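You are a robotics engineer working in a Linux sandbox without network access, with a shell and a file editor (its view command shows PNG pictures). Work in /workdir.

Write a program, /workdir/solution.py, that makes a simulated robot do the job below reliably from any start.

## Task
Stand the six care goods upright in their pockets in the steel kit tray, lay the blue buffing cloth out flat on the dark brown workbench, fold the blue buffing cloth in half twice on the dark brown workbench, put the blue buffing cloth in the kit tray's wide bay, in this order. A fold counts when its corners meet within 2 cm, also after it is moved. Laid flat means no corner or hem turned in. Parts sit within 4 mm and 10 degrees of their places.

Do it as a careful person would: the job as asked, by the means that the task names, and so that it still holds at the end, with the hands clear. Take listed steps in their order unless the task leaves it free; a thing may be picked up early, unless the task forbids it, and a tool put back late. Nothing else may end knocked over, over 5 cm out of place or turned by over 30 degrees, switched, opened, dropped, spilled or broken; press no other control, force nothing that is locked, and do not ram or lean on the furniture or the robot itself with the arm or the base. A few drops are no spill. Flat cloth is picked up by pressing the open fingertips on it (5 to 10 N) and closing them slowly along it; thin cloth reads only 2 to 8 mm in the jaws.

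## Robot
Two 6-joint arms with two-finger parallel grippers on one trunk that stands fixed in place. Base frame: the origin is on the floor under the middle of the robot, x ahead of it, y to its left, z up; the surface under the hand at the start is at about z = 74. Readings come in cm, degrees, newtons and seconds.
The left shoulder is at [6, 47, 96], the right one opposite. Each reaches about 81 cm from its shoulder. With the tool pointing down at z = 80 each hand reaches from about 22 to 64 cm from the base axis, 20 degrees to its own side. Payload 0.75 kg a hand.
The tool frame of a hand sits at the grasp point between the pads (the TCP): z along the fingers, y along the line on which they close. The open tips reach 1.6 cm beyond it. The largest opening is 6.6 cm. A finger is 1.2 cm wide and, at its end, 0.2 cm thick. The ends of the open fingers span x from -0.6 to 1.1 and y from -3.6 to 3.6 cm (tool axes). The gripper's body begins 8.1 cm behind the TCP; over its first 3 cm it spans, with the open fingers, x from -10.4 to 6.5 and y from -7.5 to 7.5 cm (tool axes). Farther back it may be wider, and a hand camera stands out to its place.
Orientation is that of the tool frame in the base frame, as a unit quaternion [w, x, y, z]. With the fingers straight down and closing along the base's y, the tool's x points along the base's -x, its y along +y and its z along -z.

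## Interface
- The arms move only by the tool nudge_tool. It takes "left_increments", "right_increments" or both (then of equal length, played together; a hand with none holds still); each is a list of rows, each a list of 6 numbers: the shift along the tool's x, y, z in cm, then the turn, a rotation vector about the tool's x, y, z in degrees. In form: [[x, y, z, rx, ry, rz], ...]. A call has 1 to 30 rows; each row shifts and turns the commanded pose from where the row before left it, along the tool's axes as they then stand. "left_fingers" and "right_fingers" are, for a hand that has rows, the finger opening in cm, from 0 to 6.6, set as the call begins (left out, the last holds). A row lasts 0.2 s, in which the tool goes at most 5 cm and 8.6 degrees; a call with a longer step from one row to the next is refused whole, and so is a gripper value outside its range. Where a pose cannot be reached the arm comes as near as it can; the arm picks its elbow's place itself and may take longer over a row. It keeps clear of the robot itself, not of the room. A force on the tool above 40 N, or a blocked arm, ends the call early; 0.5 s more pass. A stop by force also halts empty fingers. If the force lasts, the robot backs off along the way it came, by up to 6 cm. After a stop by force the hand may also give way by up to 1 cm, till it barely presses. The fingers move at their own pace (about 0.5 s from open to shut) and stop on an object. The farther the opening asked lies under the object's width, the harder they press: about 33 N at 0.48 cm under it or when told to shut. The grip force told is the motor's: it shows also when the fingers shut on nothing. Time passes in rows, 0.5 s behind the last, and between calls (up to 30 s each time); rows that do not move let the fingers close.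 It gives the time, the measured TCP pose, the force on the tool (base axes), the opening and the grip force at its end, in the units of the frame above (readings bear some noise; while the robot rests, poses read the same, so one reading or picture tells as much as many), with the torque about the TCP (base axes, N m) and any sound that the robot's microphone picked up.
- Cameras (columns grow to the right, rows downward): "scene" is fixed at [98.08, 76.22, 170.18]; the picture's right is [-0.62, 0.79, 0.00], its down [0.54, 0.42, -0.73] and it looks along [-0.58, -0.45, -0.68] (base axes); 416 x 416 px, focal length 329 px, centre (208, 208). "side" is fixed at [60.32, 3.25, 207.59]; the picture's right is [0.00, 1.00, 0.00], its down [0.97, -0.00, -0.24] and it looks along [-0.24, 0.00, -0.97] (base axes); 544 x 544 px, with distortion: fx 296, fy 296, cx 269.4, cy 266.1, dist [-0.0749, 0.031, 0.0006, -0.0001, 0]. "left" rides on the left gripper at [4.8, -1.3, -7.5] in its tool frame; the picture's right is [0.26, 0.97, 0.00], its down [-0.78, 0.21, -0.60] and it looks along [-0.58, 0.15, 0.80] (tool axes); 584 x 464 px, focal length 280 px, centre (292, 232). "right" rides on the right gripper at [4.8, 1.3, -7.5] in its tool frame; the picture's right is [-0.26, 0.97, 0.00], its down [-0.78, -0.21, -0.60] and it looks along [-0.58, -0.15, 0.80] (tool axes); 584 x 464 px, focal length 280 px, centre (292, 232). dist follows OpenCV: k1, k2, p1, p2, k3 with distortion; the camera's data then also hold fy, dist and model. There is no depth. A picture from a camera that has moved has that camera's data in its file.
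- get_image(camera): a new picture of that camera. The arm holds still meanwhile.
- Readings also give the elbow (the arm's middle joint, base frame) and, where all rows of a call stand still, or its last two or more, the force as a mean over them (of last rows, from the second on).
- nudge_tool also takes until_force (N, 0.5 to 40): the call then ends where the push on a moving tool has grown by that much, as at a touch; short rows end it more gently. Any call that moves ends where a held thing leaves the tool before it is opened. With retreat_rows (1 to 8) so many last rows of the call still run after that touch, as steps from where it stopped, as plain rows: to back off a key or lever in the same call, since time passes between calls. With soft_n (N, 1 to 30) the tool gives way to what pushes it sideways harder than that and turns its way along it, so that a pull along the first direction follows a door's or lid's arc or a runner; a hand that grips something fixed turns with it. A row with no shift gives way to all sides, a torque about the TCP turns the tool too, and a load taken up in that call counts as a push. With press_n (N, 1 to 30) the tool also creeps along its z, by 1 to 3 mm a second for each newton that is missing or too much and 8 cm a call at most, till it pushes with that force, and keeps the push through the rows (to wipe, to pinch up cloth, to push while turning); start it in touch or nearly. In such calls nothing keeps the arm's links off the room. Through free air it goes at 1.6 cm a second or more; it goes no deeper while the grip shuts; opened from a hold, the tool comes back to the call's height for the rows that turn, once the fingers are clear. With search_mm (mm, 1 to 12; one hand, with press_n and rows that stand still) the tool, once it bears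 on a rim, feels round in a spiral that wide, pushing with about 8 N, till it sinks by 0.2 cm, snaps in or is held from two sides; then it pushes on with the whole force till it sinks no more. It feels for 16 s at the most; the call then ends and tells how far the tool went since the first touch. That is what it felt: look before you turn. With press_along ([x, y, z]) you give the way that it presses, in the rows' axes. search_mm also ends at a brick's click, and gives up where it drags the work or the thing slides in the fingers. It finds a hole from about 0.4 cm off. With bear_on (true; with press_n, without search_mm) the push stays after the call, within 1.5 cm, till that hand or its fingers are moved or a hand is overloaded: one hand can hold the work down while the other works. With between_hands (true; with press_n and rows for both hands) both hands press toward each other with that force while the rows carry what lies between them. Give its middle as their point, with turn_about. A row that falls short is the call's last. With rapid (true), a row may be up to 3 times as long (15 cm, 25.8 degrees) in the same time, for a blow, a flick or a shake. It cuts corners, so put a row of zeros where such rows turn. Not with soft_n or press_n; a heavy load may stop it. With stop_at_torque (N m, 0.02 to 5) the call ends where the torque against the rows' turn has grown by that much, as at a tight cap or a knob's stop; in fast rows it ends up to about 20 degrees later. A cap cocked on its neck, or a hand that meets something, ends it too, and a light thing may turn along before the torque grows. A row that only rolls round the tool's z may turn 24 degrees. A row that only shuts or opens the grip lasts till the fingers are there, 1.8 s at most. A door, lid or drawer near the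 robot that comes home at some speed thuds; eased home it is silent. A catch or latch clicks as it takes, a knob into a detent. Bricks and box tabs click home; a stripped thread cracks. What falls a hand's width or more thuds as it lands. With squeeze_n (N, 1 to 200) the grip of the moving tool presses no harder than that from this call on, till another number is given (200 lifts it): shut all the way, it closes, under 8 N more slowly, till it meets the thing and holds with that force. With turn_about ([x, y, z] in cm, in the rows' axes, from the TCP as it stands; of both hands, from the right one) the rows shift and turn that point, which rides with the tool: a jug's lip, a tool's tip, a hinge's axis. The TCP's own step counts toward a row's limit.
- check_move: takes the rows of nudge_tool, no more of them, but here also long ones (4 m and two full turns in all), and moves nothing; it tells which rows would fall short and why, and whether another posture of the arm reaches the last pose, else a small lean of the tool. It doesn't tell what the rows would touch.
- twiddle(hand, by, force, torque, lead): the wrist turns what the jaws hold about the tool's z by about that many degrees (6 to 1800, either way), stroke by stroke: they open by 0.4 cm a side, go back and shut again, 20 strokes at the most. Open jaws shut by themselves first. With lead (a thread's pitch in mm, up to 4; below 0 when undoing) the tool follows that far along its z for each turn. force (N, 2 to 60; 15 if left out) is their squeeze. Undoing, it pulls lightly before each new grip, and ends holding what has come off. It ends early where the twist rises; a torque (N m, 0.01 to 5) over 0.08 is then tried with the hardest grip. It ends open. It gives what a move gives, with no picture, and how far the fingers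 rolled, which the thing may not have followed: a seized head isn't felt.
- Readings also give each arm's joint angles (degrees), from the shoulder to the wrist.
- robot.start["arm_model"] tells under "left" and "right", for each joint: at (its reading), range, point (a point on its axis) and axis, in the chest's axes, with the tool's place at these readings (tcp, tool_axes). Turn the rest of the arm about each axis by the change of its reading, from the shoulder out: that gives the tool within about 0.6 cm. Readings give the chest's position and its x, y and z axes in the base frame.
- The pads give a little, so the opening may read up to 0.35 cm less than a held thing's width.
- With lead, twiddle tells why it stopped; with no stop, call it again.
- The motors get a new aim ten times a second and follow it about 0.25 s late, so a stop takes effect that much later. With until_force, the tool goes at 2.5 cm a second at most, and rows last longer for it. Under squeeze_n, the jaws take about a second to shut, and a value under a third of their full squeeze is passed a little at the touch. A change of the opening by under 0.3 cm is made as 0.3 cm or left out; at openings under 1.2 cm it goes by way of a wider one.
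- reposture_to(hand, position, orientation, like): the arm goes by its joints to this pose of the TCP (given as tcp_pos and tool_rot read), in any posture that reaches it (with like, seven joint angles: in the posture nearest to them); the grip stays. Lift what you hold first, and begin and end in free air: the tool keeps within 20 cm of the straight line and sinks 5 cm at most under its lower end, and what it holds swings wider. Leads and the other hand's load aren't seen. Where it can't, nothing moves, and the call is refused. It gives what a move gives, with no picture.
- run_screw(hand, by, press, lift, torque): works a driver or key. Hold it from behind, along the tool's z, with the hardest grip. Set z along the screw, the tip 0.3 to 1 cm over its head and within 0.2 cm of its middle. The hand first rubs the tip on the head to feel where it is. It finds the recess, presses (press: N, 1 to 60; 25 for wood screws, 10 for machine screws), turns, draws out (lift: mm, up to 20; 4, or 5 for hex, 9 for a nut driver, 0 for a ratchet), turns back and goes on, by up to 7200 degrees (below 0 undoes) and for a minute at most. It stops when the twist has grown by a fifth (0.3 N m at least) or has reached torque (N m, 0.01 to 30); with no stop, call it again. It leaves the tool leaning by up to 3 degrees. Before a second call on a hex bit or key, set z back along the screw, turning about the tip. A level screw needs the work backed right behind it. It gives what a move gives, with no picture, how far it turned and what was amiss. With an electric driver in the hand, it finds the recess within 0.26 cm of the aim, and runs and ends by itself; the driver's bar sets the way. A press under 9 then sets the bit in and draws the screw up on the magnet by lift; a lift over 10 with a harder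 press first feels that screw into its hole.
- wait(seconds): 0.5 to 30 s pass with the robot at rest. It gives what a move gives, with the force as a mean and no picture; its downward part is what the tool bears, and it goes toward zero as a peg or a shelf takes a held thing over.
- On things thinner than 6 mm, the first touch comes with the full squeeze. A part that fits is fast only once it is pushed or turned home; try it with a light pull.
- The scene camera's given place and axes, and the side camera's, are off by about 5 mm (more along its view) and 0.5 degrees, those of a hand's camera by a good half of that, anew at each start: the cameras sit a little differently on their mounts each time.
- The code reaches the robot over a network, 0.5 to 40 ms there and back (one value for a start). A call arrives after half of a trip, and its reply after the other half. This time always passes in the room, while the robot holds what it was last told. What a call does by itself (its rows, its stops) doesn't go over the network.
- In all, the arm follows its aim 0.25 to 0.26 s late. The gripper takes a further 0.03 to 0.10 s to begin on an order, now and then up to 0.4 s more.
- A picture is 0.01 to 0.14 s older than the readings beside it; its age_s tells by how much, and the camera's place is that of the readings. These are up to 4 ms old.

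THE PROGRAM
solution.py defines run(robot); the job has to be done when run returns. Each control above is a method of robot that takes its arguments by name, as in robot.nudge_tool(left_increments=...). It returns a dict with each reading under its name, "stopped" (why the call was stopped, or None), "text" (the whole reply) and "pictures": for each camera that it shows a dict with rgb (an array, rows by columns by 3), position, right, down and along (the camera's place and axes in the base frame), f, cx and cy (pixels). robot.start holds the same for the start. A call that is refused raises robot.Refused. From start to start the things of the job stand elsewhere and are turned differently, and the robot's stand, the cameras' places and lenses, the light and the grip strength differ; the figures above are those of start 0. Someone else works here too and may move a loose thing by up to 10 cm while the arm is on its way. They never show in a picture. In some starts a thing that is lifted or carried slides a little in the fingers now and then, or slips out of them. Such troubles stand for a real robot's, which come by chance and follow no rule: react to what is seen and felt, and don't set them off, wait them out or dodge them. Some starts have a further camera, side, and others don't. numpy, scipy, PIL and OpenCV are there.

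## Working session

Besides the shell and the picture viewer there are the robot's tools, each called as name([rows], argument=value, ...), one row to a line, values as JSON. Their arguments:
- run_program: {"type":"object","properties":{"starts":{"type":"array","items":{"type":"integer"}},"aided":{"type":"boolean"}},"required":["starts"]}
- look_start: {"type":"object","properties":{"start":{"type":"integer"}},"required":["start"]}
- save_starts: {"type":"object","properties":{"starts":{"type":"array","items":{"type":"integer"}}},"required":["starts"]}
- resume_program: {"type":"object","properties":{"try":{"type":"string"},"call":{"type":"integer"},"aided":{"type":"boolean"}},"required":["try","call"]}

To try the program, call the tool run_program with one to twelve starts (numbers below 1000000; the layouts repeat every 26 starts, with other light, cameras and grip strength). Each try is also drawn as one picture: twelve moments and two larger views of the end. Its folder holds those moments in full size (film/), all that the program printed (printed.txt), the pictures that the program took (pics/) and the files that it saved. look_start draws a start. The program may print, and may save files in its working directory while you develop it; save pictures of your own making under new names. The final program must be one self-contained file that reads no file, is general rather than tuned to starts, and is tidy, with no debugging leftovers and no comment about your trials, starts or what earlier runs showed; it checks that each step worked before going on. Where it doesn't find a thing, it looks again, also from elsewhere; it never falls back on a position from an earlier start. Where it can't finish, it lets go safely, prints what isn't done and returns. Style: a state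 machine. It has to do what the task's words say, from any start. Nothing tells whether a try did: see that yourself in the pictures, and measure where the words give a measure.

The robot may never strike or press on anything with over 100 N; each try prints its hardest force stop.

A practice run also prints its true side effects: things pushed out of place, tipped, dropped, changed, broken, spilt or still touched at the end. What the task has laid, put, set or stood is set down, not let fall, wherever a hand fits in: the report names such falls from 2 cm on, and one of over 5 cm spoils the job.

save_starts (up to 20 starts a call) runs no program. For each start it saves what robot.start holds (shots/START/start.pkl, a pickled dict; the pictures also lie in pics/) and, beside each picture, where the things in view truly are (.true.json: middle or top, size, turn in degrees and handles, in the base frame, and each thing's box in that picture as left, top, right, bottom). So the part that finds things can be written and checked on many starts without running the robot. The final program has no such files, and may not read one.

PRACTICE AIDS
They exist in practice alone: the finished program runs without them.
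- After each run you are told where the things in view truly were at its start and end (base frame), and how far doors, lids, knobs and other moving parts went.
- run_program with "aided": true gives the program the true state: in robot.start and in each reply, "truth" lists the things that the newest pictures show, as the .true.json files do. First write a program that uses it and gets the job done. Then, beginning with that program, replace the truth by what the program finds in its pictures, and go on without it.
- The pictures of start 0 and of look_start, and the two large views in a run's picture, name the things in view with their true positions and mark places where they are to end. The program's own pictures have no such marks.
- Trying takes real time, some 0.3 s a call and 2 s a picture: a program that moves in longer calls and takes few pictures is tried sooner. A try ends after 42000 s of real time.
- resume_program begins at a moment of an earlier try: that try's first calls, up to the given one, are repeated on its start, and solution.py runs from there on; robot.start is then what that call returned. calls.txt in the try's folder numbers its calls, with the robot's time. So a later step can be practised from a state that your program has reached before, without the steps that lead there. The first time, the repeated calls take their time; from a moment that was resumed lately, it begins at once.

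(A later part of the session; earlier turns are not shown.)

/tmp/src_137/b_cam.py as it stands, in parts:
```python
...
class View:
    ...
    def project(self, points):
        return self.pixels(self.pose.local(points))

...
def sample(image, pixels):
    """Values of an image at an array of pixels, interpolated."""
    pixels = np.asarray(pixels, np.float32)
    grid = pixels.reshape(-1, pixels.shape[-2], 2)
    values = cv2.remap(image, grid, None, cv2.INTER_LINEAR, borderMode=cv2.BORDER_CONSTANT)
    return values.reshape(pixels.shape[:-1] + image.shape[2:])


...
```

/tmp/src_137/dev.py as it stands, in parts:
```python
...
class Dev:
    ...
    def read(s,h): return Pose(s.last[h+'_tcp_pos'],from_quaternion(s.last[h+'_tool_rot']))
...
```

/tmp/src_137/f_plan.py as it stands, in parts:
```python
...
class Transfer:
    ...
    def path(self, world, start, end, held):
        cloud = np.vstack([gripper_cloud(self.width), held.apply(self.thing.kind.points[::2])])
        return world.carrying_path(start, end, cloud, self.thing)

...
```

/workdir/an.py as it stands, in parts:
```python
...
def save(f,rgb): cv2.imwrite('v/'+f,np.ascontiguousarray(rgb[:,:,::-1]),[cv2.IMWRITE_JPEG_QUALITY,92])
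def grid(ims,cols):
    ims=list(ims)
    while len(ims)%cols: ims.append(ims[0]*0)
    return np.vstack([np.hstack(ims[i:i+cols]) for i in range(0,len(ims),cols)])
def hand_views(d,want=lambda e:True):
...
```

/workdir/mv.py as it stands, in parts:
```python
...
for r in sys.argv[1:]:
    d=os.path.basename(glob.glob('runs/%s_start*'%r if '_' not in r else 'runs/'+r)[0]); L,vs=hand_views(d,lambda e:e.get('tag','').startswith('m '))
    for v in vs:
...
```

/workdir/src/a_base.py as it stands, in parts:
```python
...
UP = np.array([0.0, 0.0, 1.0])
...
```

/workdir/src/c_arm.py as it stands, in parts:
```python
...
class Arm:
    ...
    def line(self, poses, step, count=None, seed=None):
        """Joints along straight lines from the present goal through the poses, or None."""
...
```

View /workdir/v/a.jpg

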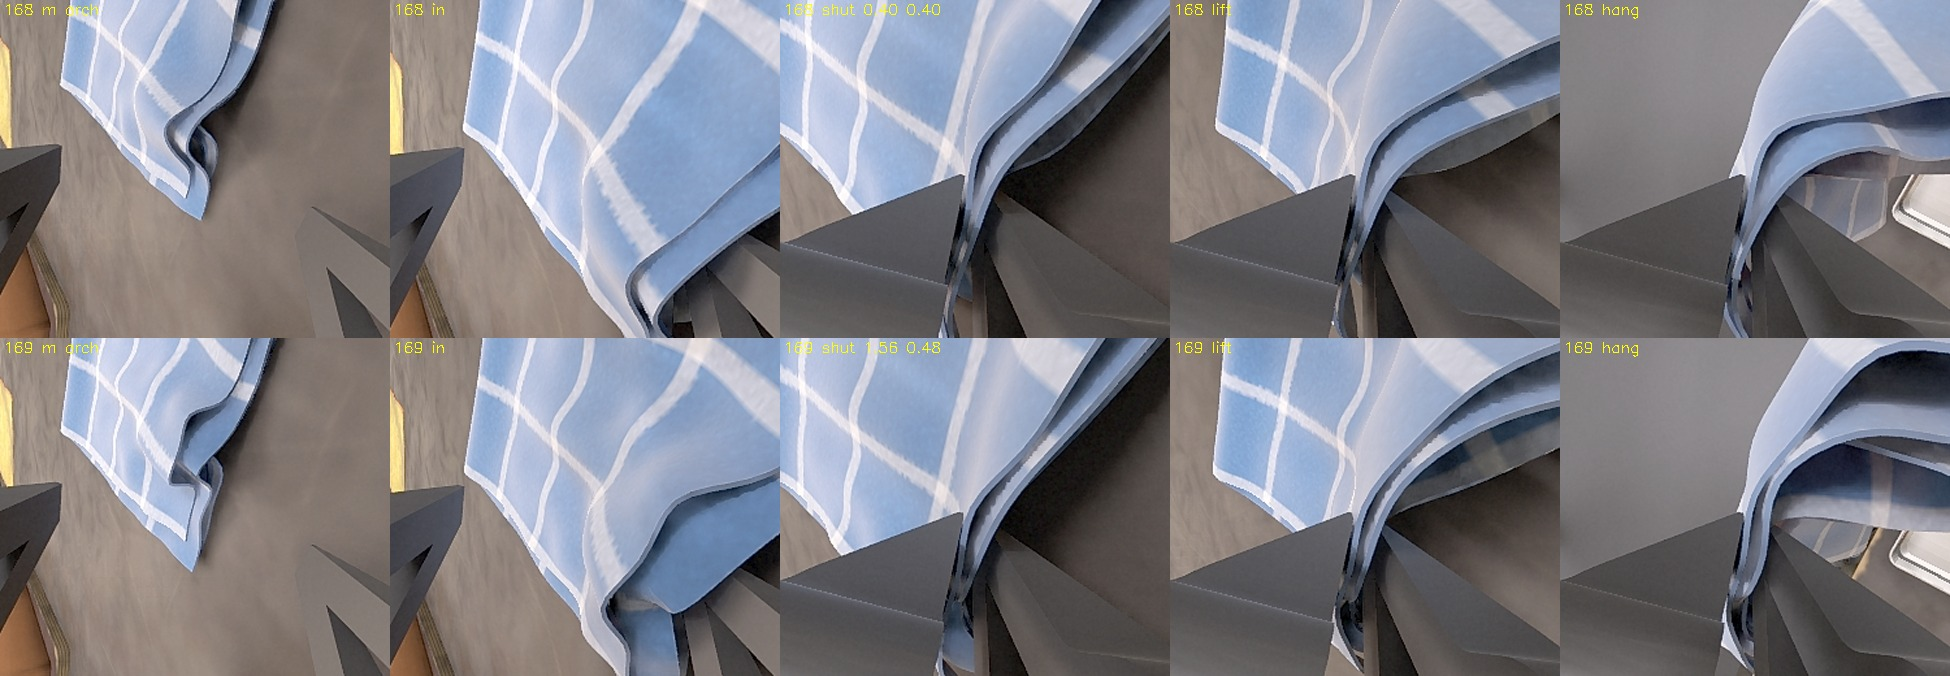

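```bash
cd /workdir; cat an.py | head -50; cat > /tmp/m.py <<'E'
exec(open('an.py').read())
ims=[]
for r in sys.argv[1:]:
    d=os.path.basename(glob.glob('runs/%s_start*'%r)[0]); L,vs=hand_views(d,lambda e:'grip' in e)
    for v in vs:
        hem,inw,side=v.e['grip']; s,z=np.meshgrid(np.arange(-5,7,0.02),np.arange(4,-1,-0.02))
        pts=hem+s[...,None]*side+z[...,None]*UP+0.1*inw
        im=(255*(sample(v.rgb,v.project(pts))/255.)**0.6).astype(np.uint8)
        for k in range(-5,7): cv2.line(im,(int((k+5)*50),190),(int((k+5)*50),250),(255,0,0) if k==0 else (0,255,0),1)
        for k in range(0,3): cv2.line(im,(0,200-50*k),(30,200-50*k),(0,255,0),1); cv2.line(im,(240,200-50*k),(260,200-50*k),(255,0,0),1)
        cv2.putText(im,r,(3,14),0,0.5,(255,255,0),1); ims.append(im)
save('a.jpg',grid(ims+[ims[0]*0]*(len(ims)%2),2))
E
cp /tmp/m.py mouth.py; python3 mouth.py 168 169
```

```text
import sys,pickle,json,glob,os
for _f in sorted(glob.glob('/workdir/src/[a-z]_*.py')): exec(compile(open(_f).read(),_f,'exec'))
np.set_printoptions(linewidth=200,suppress=True,precision=2)
def load(d):
    st,log=pickle.load(open(f'runs/{d}/log.pkl','rb'))
    chest=Pose(st['chest position'],np.array(st['chest axes']).T)
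    K={h:Kinematics(st['arm_model'][h],chest) for h in('left','right')}
    return st,log,K
def rd(r,h): return Pose(r[h+'_tcp_pos'],from_quaternion(r[h+'_tool_rot']))
def shot(s):
    st=pickle.load(open(f'shots/{s}/start.pkl','rb')); th={}
    for f in sorted(glob.glob(f'shots/{s}/pics/*.true.json')):
        for t in json.load(open(f))['things']: th[(t['name'],tuple(t.get('centre',t.get('top'))))]=t
    return st,list(th.values())
def named(th,n): return [t for t in th if t['name']==n]
def save(f,rgb): cv2.imwrite('v/'+f,np.ascontiguousarray(rgb[:,:,::-1]),[cv2.IMWRITE_JPEG_QUALITY,92])
def grid(ims,cols):
    ims=list(ims)
    while len(ims)%cols: ims.append(ims[0]*0)
    return np.vstack([np.hstack(ims[i:i+cols]) for i in range(0,len(ims),cols)])
def hand_views(d,want=lambda e:True):
    L=pickle.load(open(f'runs/{d}/log.pkl','rb')); out=[]
    fs=sorted([f[:-4] for f in glob.glob(f'runs/{d}/pics/*.png') if f.endswith(('_left.png','_right.png'))],key=lambda f:int(os.path.basename(f).split('_')[0]))
    fs=fs[-len(L['log']):]
    for e,f in zip(L['log'],fs):
        assert f.endswith(e["side"])
        if not want(e): continue
        j=json.load(open(f+'.json')); j['rgb']=cv2.imread(f+'.png')[:,:,::-1]
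        v=View(j); v.given=v.pose; v.pose=Pose(*e['pose']); v.q=e['q']; v.e=e; v.bench_tint=e.get('tint',v.bench_tint); v.f=f; v.n=e['n']; v.side=e['side']
        v.tool=v.pose@Pose(*e['mount']).inverse()
        for side in(-1,1): v.hide(v.tool.apply(finger_points(side,e['opening'])),6)
        out.append(v)
    return L,out
TRUE={'bottle':'polish bottle','jar':'wax jar','bar':'buffing bar','block':'scouring block','brush':'hand brush'}
def draw(im,v,t,col=(0,255,255),k=1,off=(0,0)):
    for c,_,px in t.drawn(v): cv2.polylines(im,[np.round(((px+0.5-off)*k-0.5)*16).astype(np.int32)],True,col,1,cv2.LINE_AA,4)
def crop(v,ts,size=260,r=6.0,c=None):
    c=ts[0].middle if c is None else c; p=v.project(c); r=v.focal[0]*r/v.pose.local(c)[2]; k=size/2/r; off=p+0.5-r
    im=cv2.warpAffine(v.rgb,np.array([[k,0,(0.5-off[0])*k-0.5],[0,k,(0.5-off[1])*k-0.5]]),(size,size),flags=cv2.INTER_CUBIC)
    im=(255*(im/255.)**0.75).astype(np.uint8)
    for t in ts: draw(im,v,t,k=k,off=off)
    return im
```

View /workdir/v/a.jpg

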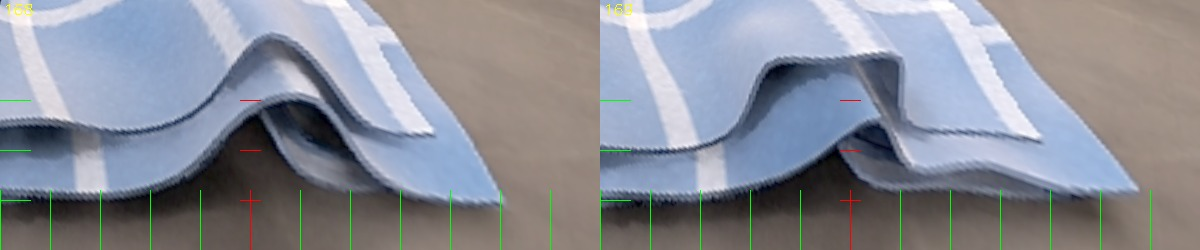

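```bash
cd /workdir; cat src/g_sheet.py
```

```text
# ---------------------------------------------------------------- seeing the cloth

LENGTH, WIDTH = 38.8, 29.3
QUARTER = vec(15.5, 20.5)
CLOTH_POINTS = BENCH_CHART.points(BENCH + 0.2)


def over(values, limit):
    return np.maximum(values - limit, 0)


def angle_between(a, b):
    return np.degrees(np.arccos(np.clip(a @ b, -1, 1)))


def flat(point):
    return vec(point[0], point[1], 0.0)


def on_bench(point):
    return vec(point[0], point[1], BENCH)


def disk(radius):
    size = 2 * int(round(radius / BENCH_CHART.cell)) + 1
    return cv2.getStructuringElement(cv2.MORPH_ELLIPSE, (size, size))


def sharpness(view, points, steepest=0.68):
    """How well a view shows points on the bench: 0 where it does not, or only at a slant."""
    distance = np.linalg.norm(points - view.pose.p, axis=-1)
    steep = (view.pose.p[2] - points[..., 2]) / distance
    return np.where(view.shows(view.project(points)) & (steep > steepest), steep ** 3 / distance, 0)


def cloth_chart(view):
    """How much each cell of the bench's chart looks like the cloth, blue or white amid blue, in a view."""
    tint = view.tint - view.bench_tint.astype(np.float32)
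    blueness = tint[..., 1] - tint[..., 0]
    blue_or_white = np.clip(np.minimum((blueness + 0.3 * tint[..., 2] - 0.42) / 0.3, (blueness - 0.12) / 0.1) + 0.5, 0, 1)
    pixels = view.project(CLOTH_POINTS)
    blue = cv2.morphologyEx((sample(view.likeness("blue"), pixels) > 0.5).astype(np.uint8), cv2.MORPH_OPEN, disk(0.2))
    return sample(blue_or_white, pixels) * cv2.dilate(blue, disk(1.4))


def weave_chart(view):
    """For each cell, a complex number whose angle is four times the heading of the cloth's white lines there."""
    blueness = cv2.GaussianBlur(sample(view.tint[..., 1] - view.tint[..., 0], view.project(CLOTH_POINTS)), (0, 0), 1.2)
    slope = np.gradient(blueness, axis=1) + 1j * np.gradient(blueness, axis=0)
    return ndimage.uniform_filter(slope ** 4 / (np.abs(slope) ** 2 + 1e-9), 7)


def white_line(view, point, along):
    """The shift from a point to the white line that runs by it in the given direction; none if no line shows."""
    across, steps = np.cross(UP, along), np.arange(-2.3, 2.31, 0.1)
    points = point + 0.2 * UP + steps[:, None, None] * across + np.arange(-1, 2.5, 0.2)[:, None] * along
    redness = np.median(sample(view.tint[..., 0] - view.tint[..., 1], view.project(points)), axis=1)
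    peak = over(redness - np.median(redness), 0.5 * (redness.max() - np.median(redness))) * (np.abs(steps - steps[redness.argmax()]) < 0.7)
    P('  line %.2f at %.2f' % (redness.max() - np.median(redness), peak @ steps / (peak.sum() + 1e-9)))
    return across * (peak @ steps / peak.sum() if peak.max() > 0.08 else 0.0)


Tip = collections.namedtuple("Tip", "place legs flaw")


class Sheet:
    """The cloth as views of the bench show it, each place taken from the view that shows it best."""

    def __init__(self, world):
        self.bench = world.surface()
        self.likeness, self.sharpness = np.zeros((2, *BENCH_CHART.shape), np.float32)
        self.mask, self.weave = np.zeros(BENCH_CHART.shape, np.uint8), np.zeros(BENCH_CHART.shape, complex)
        self.area, self.outline, self.depth = 0.0, None, None

    def add(self, view):
        likeness, shown = cloth_chart(view), sharpness(view, CLOTH_POINTS)
        better = shown > self.sharpness
        self.likeness[better], self.sharpness[better] = likeness[better], shown[better]
        self.weave[better] = weave_chart(view)[better]
        mask = cv2.morphologyEx((cv2.GaussianBlur(self.likeness, (0, 0), 0.7) > 0.5).astype(np.uint8), cv2.MORPH_OPEN, disk(0.4))
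        pieces, count = ndimage.label(mask)
        sizes = ndimage.sum(self.bench, pieces, range(1, count + 1)) * BENCH_CHART.cell ** 2
        if count and sizes.max() > 8:
            self.mask = ndimage.binary_fill_holes(pieces == 1 + sizes.argmax()).astype(np.uint8)
            contour = cv2.findContours(self.mask, cv2.RETR_EXTERNAL, cv2.CHAIN_APPROX_NONE)[0][0][:, 0]
            self.outline = np.column_stack([BENCH_CHART.places(contour), np.full(len(contour), BENCH)])
            self.area = self.mask.sum() * BENCH_CHART.cell ** 2
            self.depth = distance_chart(self.mask == 0) - distance_chart(self.mask == 1)

    def unseen(self):
        """Points to which the cloth may go on beyond what the views show."""
        return CLOTH_POINTS[(cv2.dilate(self.mask, disk(1.0)) > 0) & (self.sharpness == 0)]

    def rectangle(self):
        """The least rectangle round the cloth: a frame with y along its long side, toward the left, and its size."""
        (x, y), size, angle = cv2.minAreaRect(self.outline[:, :2].astype(np.float32))
        return Pose(vec(x, y, BENCH), about_z(wrap(angle + 90 * (size[0] > size[1]), 180))), np.sort(size)

    def corner(self, far, left):
        """Where the cloth's edges meet at a corner of its rectangle, given by signs, and how far it stays from there."""
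        frame, size = self.rectangle()
        points = frame.local(self.outline)[:, :2] * (far, left)
        gaps = np.linalg.norm(points - size / 2, axis=1)
        corner = np.percentile(points[gaps < gaps.min() + 4.5], 85, axis=0)
        return frame.apply(np.append(corner * (far, left), 0)), np.linalg.norm(points - corner, axis=1).min()

    def strays(self, size):
        """How far at the most the outline strays from a rectangle of that size: by its corners' places, and by cuts and dents."""
        signs = np.array([(1, 1), (1, -1), (-1, -1), (-1, 1)])
        corners, cuts = zip(*[self.corner(*sign) for sign in signs])
        seen, ideal = (points @ (1, 1j) for points in (np.array(corners)[:, :2], signs * (size + 0.6) / 2))
        fitted = seen.mean() + ideal * np.exp(1j * np.angle(np.vdot(ideal, seen - seen.mean())))
        dents = -on_chart(self.depth, np.linspace(corners, np.roll(corners, 1, axis=0), 60))
        return np.abs(seen - fitted).max(), max(*cuts, dents.max())

    def tips(self):
        """The outline's convex corners, each with the directions of its two legs and how unlike a true corner it is."""
        ring = np.vstack([self.outline, self.outline[:1]])
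        run = np.append(0, np.cumsum(np.linalg.norm(np.diff(ring, axis=0), axis=1)))
        steps = np.arange(0, run[-1], 0.2)
        at = lambda shift: np.column_stack([np.interp(steps + shift, run, ring[:, i], period=run[-1]) for i in range(3)])
        bulge = on_chart(self.depth, (at(-2.5) + at(2.5)) / 2) > 0
        bulge = bulge * np.linalg.norm((at(-2.5) + at(2.5)) / 2 - at(0), axis=1)
        found = np.flatnonzero((bulge == ndimage.maximum_filter1d(bulge, 21, mode="wrap")) & (bulge > 0.6))
        legs = [[unit(at(5 * side)[i] - at(side)[i]) for side in (-1, 1)] for i in found]
        return [Tip(at(0)[i], pair, min(abs(angle_between(*pair) - 90) / 30, 1) + min(over(1.35, bulge[i]) / 0.5, 1))
                for i, pair in zip(found, legs)]

    def alignment(self, start, end, parts=4):
        """How well the white lines on the cloth's side of a line follow it, from -1 to 1: they do along a hem that lies on top."""
        inward = unit(np.cross(end - start, UP))
        inward *= np.sign(inward @ (self.outline.mean(0) - start))
        points = np.linspace(start, end, 160)[:, None] + np.arange(0, 6, 0.25)[:, None] * inward
        weave = (on_chart(self.weave, points) * (on_chart(self.depth, points) > 1.2)).reshape(parts, -1)
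        return np.mean((weave.sum(1) * np.exp(-4j * np.radians(heading(end - start)))).real / (np.abs(weave).sum(1) + 1e-3))

    def true_corners(self):
        """The places of the outline's tips, those first that are square and lie along the white lines."""
        doubt = lambda tip: tip.flaw - sum(self.alignment(tip.place, tip.place + 9 * leg, 1) for leg in tip.legs)
        return [tip.place for tip in sorted(self.tips(), key=doubt)]

    def offset(self, view, point, radius):
        """How far from where it was charted a closer view shows the cloth round a point, or None if it differs."""
        likeness, shown = cloth_chart(view), sharpness(view, CLOTH_POINTS, 0.4)
        column, row = np.round(BENCH_CHART.cells(point)).astype(int)
        half, reach = int(radius / BENCH_CHART.cell), 20
        around = lambda chart, size: cv2.getRectSubPix(np.float32(chart), (2 * size + 1,) * 2, (float(column), float(row)))
        weight = around(shown > 0, half) * disk(half * BENCH_CHART.cell)
        misfit = cv2.matchTemplate(around(self.likeness, half + reach), around(likeness, half), cv2.TM_SQDIFF, mask=weight)
        shifts = np.stack(np.meshgrid(*[np.arange(-reach, reach + 1)] * 2), -1) * BENCH_CHART.cell
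        misfit = misfit * BENCH_CHART.cell ** 2 + 0.3 * np.linalg.norm(shifts, axis=2)
        share = np.exp((misfit.min() - misfit) / 0.3)
        shift = (shifts * share[..., None]).sum((0, 1)) / share.sum()
        cloth = (around(likeness, half) * weight).sum() * BENCH_CHART.cell ** 2
        P('  offset', -shift, 'misfit %.1f cloth %.0f' % (misfit.min(), cloth))
        return flat(-shift) if misfit.min() < 2 + radius and norm(shift) < 3.6 and cloth > 6 else None
```

```bash
cd /workdir && cat src/j_job.py
```

```text
# ---------------------------------------------------------------- the job

# x, y, z, heading of the camera, lean
SURVEY_POSES = ((42, 20, 106, -25, 20), (40, 50, 106, 10, 20), (40, 8, 108, -90, 10), (34, 8, 108, -150, -15))
MORE_SURVEY_POSES = ((50, 35, 104, 0, 10), (36, 50, 106, -90, 0), (40, 20, 106, 90, 0), (36, 30, 106, 180, -10))
RIGHT_POSES = ((40, -12, 104, 45, 0), (36, -25, 102, -40, -10), (40, -14, 102, 140, 0), (44, -4, 100, 30, 30),
               (34, -18, 106, -110, 0))


class Machine:
    """A state machine. Each state is a method that returns the next one; after trouble, `recover` names it."""

    def __init__(self):
        self.attempts = collections.Counter()

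    def run(self, state):
        while state:
            try:
                state = state()
            except Trouble as trouble:
                state = self.recover(state, trouble)

    def attempt(self, what, limit):
        """Count a try at something; false once it has been tried too often."""
        self.attempts[what] += 1
        return self.attempts[what] <= limit


class Job(Machine):
    """Gets to know the bench and the arms, and stands the goods in their pockets."""

    def __init__(self, robot):
        super().__init__()
        self.body = Body(robot)
        self.left, self.right = self.body.arms
        self.calibration = self.world = self.grain = self.blank = None
        self.transfer = self.held = None

    def visit(self, arm, poses):
        """Look from those of the poses, all high above the bench, that are in reach."""
        views = []
        for x, y, z, yaw, lean in poses:
            q = arm.joints_for(Pose([x, y, z], pointing_down(yaw, lean)), np.zeros(6))
            if q is not None:
                self.body.travel(arm, q, fingers=OPEN)
                views.append(self.body.look(arm))
        return views

    # getting to know the bench and the arms

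    def wake(self):
        for arm in self.body.arms:
            self.body.synchronise(arm)
        return self.find_tray

    def guess_tray(self):
        """The tray's rough place by the fixed cameras, or by the left hand's if they do not show it well."""
        for arm in self.body.arms:
            self.body.park(arm)
        guesses = [search_tray(self.body.picture(camera)) for camera in self.body.fixed_cameras]
        if max(score for score, _ in guesses) < 0.3 or not self.attempt("tray by the fixed cameras", 2):
            self.attempts["tray by the fixed cameras"] = 0
            guesses = [search_tray(view) for view in self.visit(self.left, MORE_SURVEY_POSES)]
        return max(guesses, key=lambda guess: guess[0])[1]

    def find_tray(self):
        for arm in self.body.arms:
            arm.errors[:] = 0
        self.calibration = Calibration(self.body.arms, self.guess_tray())
        return self.calibrate_left

    def calibrate_left(self):
        """Learn the left arm's faults from how it sees the tray from several sides."""
        arm, calibration = self.left, self.calibration
        self.blank = self.body.look(arm)
        views, options, good = [self.blank], calibration.viewpoints(arm, self.blank), 0
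        while good < 5:
            if not options or len(views) > good + 3:
                raise Trouble("the tray is not where it was seen")
            q, _ = options.pop(int(np.argmax([calibration.gain(arm, *option) for option in options])))
            self.body.travel(arm, q, fingers=OPEN)
            views.append(self.body.look(arm))
            align_view(views[-1], calibration.tray)
            share, information = fit_view(views[-1], calibration.tray)
            good += share > 0.7 and calibration.add(arm, views[-1], information)
        arm.mount = fit_mount(arm, views)
        self.world = World(calibration.tray)
        return self.survey

    def calibrate_right(self):
        """Learn the right arm's faults from the bench's mottle, as the left hand's camera charted it."""
        arm = self.right
        self.body.park(self.left)
        views, good = self.visit(arm, RIGHT_POSES), 0
        for view in views:
            view.pose = arm.camera_at(view.q)[0]
            matches, information = fit_to_bench(view, self.grain)
            good += matches >= 12 and self.calibration.add(arm, view, information, of_tray=False)
        if good < 3:
            raise Trouble("the right hand's camera does not know the bench again")
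        arm.mount = fit_mount(arm, views)
        self.body.park(arm)
        return self.choose

    def locate_tray(self):
        """Look at the whole tray with the empty left hand, and find it anew if it has been moved. Returns the view."""
        arm, world = self.left, self.world
        self.body.park(self.right)
        for tries in range(4):
            places = list(itertools.islice(arm.viewpoints(world.tray.apply([STRIP / 2, 0, FOAM]), (28, 33, 38), 87), 8))
            if not places:
                break
            self.body.travel(arm, places[tries * 3 % len(places)], fingers=OPEN)
            view = self.body.look(arm)
            world.tray_touched()
            if world.track_tray(view):
                return view
            world.move_tray(search_tray(view, world.tray.p[:2] - 34, world.tray.p[:2] + 34)[1])
            world.tray_touched(3)
            if world.track_tray(view):
                return view
            world.move_tray(self.guess_tray())
        raise Trouble("the tray is not found")

    # the goods

    def seated(self, view, pocket):
        """The good that a view shows standing in a pocket, or None."""
        world, view = self.world, copy.copy(view)
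        thing = world.in_pocket(pocket)
        seat, distance = thing.pose, norm(thing.middle - view.pose.p)
        for other in world.things:
            if other.pocket not in (None, pocket) and norm(other.middle - view.pose.p) < distance:
                view.hide(other.points, 2)
        if view.shows(view.project(thing.points[thing.points[:, 2] > FOAM])).mean() < 0.5:
            return None
        thing.fit(view, np.eye(3), (0.2, 0.2, 0.4, 2, 2, 2), 0.5)
        miss = seat.twist_to(thing.pose)
        P('  seated', pocket, '%.2f %.2f' % (thing.score, thing.sharpness), miss)
        least = 0.3 if any(other.pocket == pocket and other.checked for other in world.things) else 0.62
        return thing if thing.score > least and norm(miss[:2]) < 0.7 and miss[2] < 0.6 and norm(miss[3:5]) < 9 else None

    def identify(self, views):
        """Work out from the views which goods stand in their pockets and where the others are."""
        world = self.world
        world.things = [world.in_pocket(pocket, True) for pocket in range(len(POCKETS))
                        if any(self.seated(view, pocket) for view in views)]
        for name, kind in KINDS.items():
            placed = [thing for thing in world.things if thing.kind is kind]
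            lacking, loose = sum(pocket[0] == name for pocket in POCKETS) - len(placed), []
            for upright in (True, False):
                if sum(thing.score > 0.8 for thing in loose) < lacking:
                    for level, view in itertools.product((BENCH, FLOOR, FOAM), views):
                        loose += spot(view, kind, lambda p: world.on_bench(p) and world.level_at(p) == level, level, upright)
                    loose = distinct([thing for thing in loose if thing.score > 0.6
                                      and all(norm(thing.middle - other.middle) > 3 for other in placed)], views)
            world.things += loose[:lacking]

    def survey(self):
        """Find the tray and all the goods, in their pockets or not."""
        views = [self.locate_tray()] + self.visit(self.left, SURVEY_POSES)
        if self.grain is None:
            grains = [bench_grain(view) for view in views]
            self.grain = sum(grain for grain, _ in grains) / np.maximum(sum(bare for _, bare in grains), 1)
        self.identify(views)
        if len(self.world.things) < len(POCKETS):
            views += self.visit(self.left, MORE_SURVEY_POSES)
            self.identify(views)
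        self.world.chart(views)
        for t in self.world.things: P(t.kind.name, t.pocket, round(t.score, 2), t.middle, round(heading(t.pose.R[:, 0])), t.upright)
        return self.choose if self.right.mount is not self.right.given_mount else self.calibrate_right

    def choose(self):
        loose = [thing for thing in self.world.things if thing.pocket is None and self.attempts[thing.kind.name] < 14]
        self.transfer = plan_next(self.world, self.body.arms, loose)
        if self.transfer is None:
            done = sum(thing.pocket is not None for thing in self.world.things) == len(POCKETS)
            return None if done or not self.attempt("look for more goods", 2) else self.survey
        self.attempts[self.transfer.thing.kind.name] += 1
        t = self.transfer; P('PLAN', t.thing.kind.name, t.arm.side, 'lean', t.lean, 'askew', t.askew, 'width', t.width, 'pocket', t.pocket, t.thing.middle, '->', t.target.p, 'cost %.1f' % t.cost)
        return self.approach

    def approach(self):
        """Bring the open hand near the thing and look at it closely."""
        transfer, body = self.transfer, self.body
        arm, thing = transfer.arm, transfer.thing
        body.park(body.other(arm))
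        body.rise(arm)
        body.travel(arm, transfer.viewpoint(self.blank), 85, transfer.wide)
        view, before = body.look(arm), thing.pose
        others = spot(view, thing.kind, lambda p: norm(p - thing.middle) < 4, thing.points[:, 2].min(), thing.upright)
        thing.refit(view)
        P('  close look %.2f' % thing.score, before.twist_to(thing.pose), [round(o.score, 2) for o in others])
        if others and others[0].score > max(thing.score + 0.03, 0.7):
            thing.pose = others[0].pose
            return self.choose
        if thing.score < 0.55:
            raise Trouble("the %s is not where it was seen" % thing.kind.name)
        if any(arm.joints_for(tool, transfer.joints) is None for tool in transfer.way_in()):
            return self.choose
        return self.grip

    def grip(self):
        """Lower the fingers round the thing, shut them and lift it a little."""
        transfer, body = self.transfer, self.body
        arm, thing = transfer.arm, transfer.thing
        high, standoff, tool = transfer.way_in()
        body.travel(arm, arm.joints_for(high, transfer.joints), 85)
        body.move(arm, [standoff], 2.0)
        body.settle([arm], 0.4)
        view = body.look(arm)
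        P('  standoff %.2f %.2f' % (view.shows(view.project(thing.points)).mean(), thing.agreement(view)))
        if view.shows(view.project(thing.points)).mean() > 0.5 and thing.agreement(view) < 0.35:
            raise Trouble("the %s is not under the hand" % thing.kind.name)
        body.move(arm, [tool], 1.0)
        before = thing.pose
        thing.fit(body.look(arm), np.eye(3), (1, 1, 0.2, 0.3, 0.3, 5 * bool(thing.kind.symmetry) + 0.1), 0.6)
        P('  at grasp %.2f %.2f' % (thing.score, thing.sharpness), before.twist_to(thing.pose), 'tool miss', arm.tool.twist_to(thing.pose @ transfer.approach))
        if thing.score < 0.45:
            raise Trouble("the %s is not between the fingers" % thing.kind.name)
        tool = thing.pose @ transfer.approach
        if norm(arm.tool.p - tool.p) > 0.3 and arm.joints_for(tool) is not None:
            body.move(arm, [tool], 0.6, free=False)
            body.settle([arm], 0.3)
        body.fingers([arm], 0.0, squeeze_n=thing.kind.squeeze)
        P('  gripped', arm.opening, arm.grip, arm.tool.twist_to(tool))
        if not transfer.width - 0.6 < arm.opening < transfer.width + 0.5 + abs(transfer.askew) / 20:
            raise Trouble("the fingers did not close on the %s" % thing.kind.name)
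        if transfer.askew:
            thing.pose = resting(thing.kind, about_z(transfer.askew) @ thing.pose.R, thing.middle[:2]).pose
            return self.release
        self.held = transfer.grasp.inverse()
        body.move(arm, [arm.tool_at(arm.goal).shifted(3.0 * UP)], 1.0, free=False)
        self.look_at_held()
        return self.carry

    def holds(self):
        return self.held is not None and self.transfer.arm.opening > self.transfer.width - 0.7

    def look_at_held(self):
        """Measure how the thing sits in the fingers; returns the view."""
        arm, kind = self.transfer.arm, self.transfer.thing.kind
        if not self.holds():
            raise Trouble("the %s has left the fingers" % kind.name)
        view, tool = self.body.look(arm), arm.tool
        thing = Thing(kind, tool @ self.held).refit_held(view, tool)
        before = self.held
        if thing.score > 0.45:
            self.held = tool.inverse() @ thing.pose
        LOG[-1]['held'] = (kind.name, thing.pose.p, thing.pose.R)
        P('  held %.2f %.2f' % (thing.score, thing.sharpness), before.twist_to(self.held), arm.opening)
        view.hide(thing.points, 5)
        return view

    def carry(self):
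        transfer = self.transfer
        arm = transfer.arm
        end = (transfer.target @ self.held.inverse()).shifted((3.6 if transfer.pocket is not None else 2.0) * UP)
        joints = arm.line(transfer.path(self.world, arm.tool_at(arm.goal), end, self.held), 2.2)
        if joints is None:
            high = arm.joints_for(end.shifted(6 * UP), np.zeros(6))
            if high is None:
                raise Trouble("the %s hand cannot carry the %s there" % (arm.side, transfer.thing.kind.name))
            self.body.rise(arm, 90)
            self.body.travel(arm, high, 90)
            self.body.move(arm, [end], 2.0)
        else:
            self.body.follow({arm: joints})
        return self.set_down if transfer.pocket is None else self.seat

    def set_down(self):
        """Stand the held thing on the bench."""
        transfer, body = self.transfer, self.body
        arm, kind = transfer.arm, transfer.thing.kind
        self.look_at_held()
        tool = transfer.target @ self.held.inverse()
        body.move(arm, [tool.shifted(1.0 * UP)], 1.2)
        body.settle([arm], 0.3)
        body.move(arm, [tool.shifted(-0.35 * UP)], 0.4, free=False)
        transfer.thing.pose = resting(kind, transfer.target.R, (arm.tool @ self.held).apply(kind.middle)[:2]).pose
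        P('  set down', (arm.tool @ self.held).p, arm.force)
        return self.release

    def seat(self):
        """Line the held thing up over its pocket by sight and ease it in, a corner first."""
        transfer, body, world = self.transfer, self.body, self.world
        arm, place = transfer.arm, world.tray.inverse() @ transfer.target
        tool_for = lambda pose: seat @ pose @ self.held.inverse()
        straight = lambda height: tool_for(Pose(height * UP, np.eye(3)))
        height = lambda: seat.local((arm.tool @ self.held).p)[2]
        seat = transfer.target
        for tries in range(5):
            world.tray_touched(1.0 if tries else 0.5)
            sighting = world.track_tray(self.look_at_held())
            for rise in (7, 12):
                if (not sighting or sighting[1] > 0.12) and arm.joints_for(straight(rise)) is not None:
                    body.move(arm, [straight(rise)], 2.0)
                    sighting = world.track_tray(self.look_at_held()) or sighting
            if not sighting:
                raise Trouble("the tray is not where it was seen")
            seat, transfer.target = sighting[0] @ place, world.tray @ place
            entries = transfer.entries(world, self.held)
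            if not entries:
                break
            above, *inward = entries[tries // 2 % len(entries)]
            body.move(arm, [tool_for(above.shifted(0.8 * UP))], 1.6)
            body.move(arm, [tool_for(above)], 0.5)
            sighting = world.track_tray(self.look_at_held()) or sighting
            seat = sighting[0] @ place
            P('  ABOVE', len(entries), turn_of(above.R), (seat.inverse() @ arm.tool @ self.held).twist_to(above), 'doubt %.2f' % sighting[1])
            body.move(arm, [tool_for(inward[0])], 0.3, free=False)
            P('  DIP', (seat.inverse() @ arm.tool @ self.held).twist_to(inward[0]), arm.force)
            body.move(arm, [tool_for(pose) for pose in inward[1:]], 0.35, free=False)
            self.look_at_held()
            P('  UPRIGHT', (seat.inverse() @ arm.tool @ self.held).twist_to(inward[-1]), arm.force)
            if height() < 1.55 and (arm.tool @ self.held).R[2, 2] > 0.985:
                lowest = max(0.05, FOAM + 0.1 - straight(0).apply(finger_points(1, 0))[:, 2].min())
                body.move(arm, [straight(0.7), straight(min(lowest, 0.7))], 0.4, free=False)
                P('  HOME %.2f' % lowest, (seat.inverse() @ arm.tool @ self.held).p, arm.force)
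                if height() < lowest + 0.6:
                    transfer.thing.pose, transfer.thing.pocket = transfer.target, transfer.pocket
                    return self.release
            body.move(arm, [arm.tool_at(arm.goal).shifted(2.4 * UP)], 0.6, free=False)
        raise Trouble("the %s does not go into its pocket" % transfer.thing.kind.name)

    def release(self):
        """Let go and back off; what was put in a pocket is checked."""
        transfer, body = self.transfer, self.body
        arm = transfer.arm
        body.fingers([arm], transfer.wide if transfer.pocket is None else transfer.loose)
        self.held = None
        body.move(arm, [transfer.standoff(arm.tool_at(arm.goal))], 1.2, free=False)
        body.rise(arm)
        if transfer.pocket is not None:
            body.fingers([arm], OPEN)
            close = body.look(arm)
            views = (close, self.locate_tray())
            P('  TRUE', [(t['centre'], t['yaw'], t['tilt']) for t in true(transfer.thing.kind.name)], self.world.tray.p)
            if not any(self.seated(view, transfer.pocket) for view in views):
                raise Trouble("the %s does not sit in its pocket" % transfer.thing.kind.name)
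            transfer.thing.checked = True
        return self.choose

    def put_aside(self):
        """Stand the held thing somewhere on the bench, to be taken anew."""
        transfer = copy.copy(self.transfer)
        arm = transfer.arm
        foot = (arm.tool @ self.held).apply(transfer.thing.kind.points)[:, 2].min()
        self.body.move(arm, [arm.tool_at(arm.goal).shifted(max(RIM + 0.4 - foot, 0) * UP)], 0.8, free=False)
        self.look_at_held()
        transfer.thing.pose, transfer.joints = arm.tool @ self.held, arm.goal
        transfer.grasp = transfer.approach = self.held.inverse()
        transfer = plan_standing(self.world, [transfer], self.left.shoulder[:2])
        if transfer is None:
            raise Trouble("there is no place to stand the %s" % self.transfer.thing.kind.name)
        self.transfer = transfer
        return self.carry

    # when a step fails

    def recover(self, state, trouble):
        P('TROUBLE', state.__name__, trouble)
        if not self.attempt("trouble", 14):
            return None
        if self.holds():
            return self.put_aside
        return self.back_off

    def back_off(self):
        """Open the hands, lift them clear and look at everything anew."""
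        self.held = None
        for arm in self.body.arms:
            if arm.tool.p[2] < 90 and self.transfer and arm is self.transfer.arm:
                self.body.fingers([arm], max(arm.opening, self.transfer.loose))
            self.body.rise(arm)
        return self.survey if self.world else self.find_tray

    def finish(self):
        P('DONE', [t.pocket for t in self.world.things])
        for arm in self.body.arms:
            self.body.rise(arm)
            self.body.park(arm)
```

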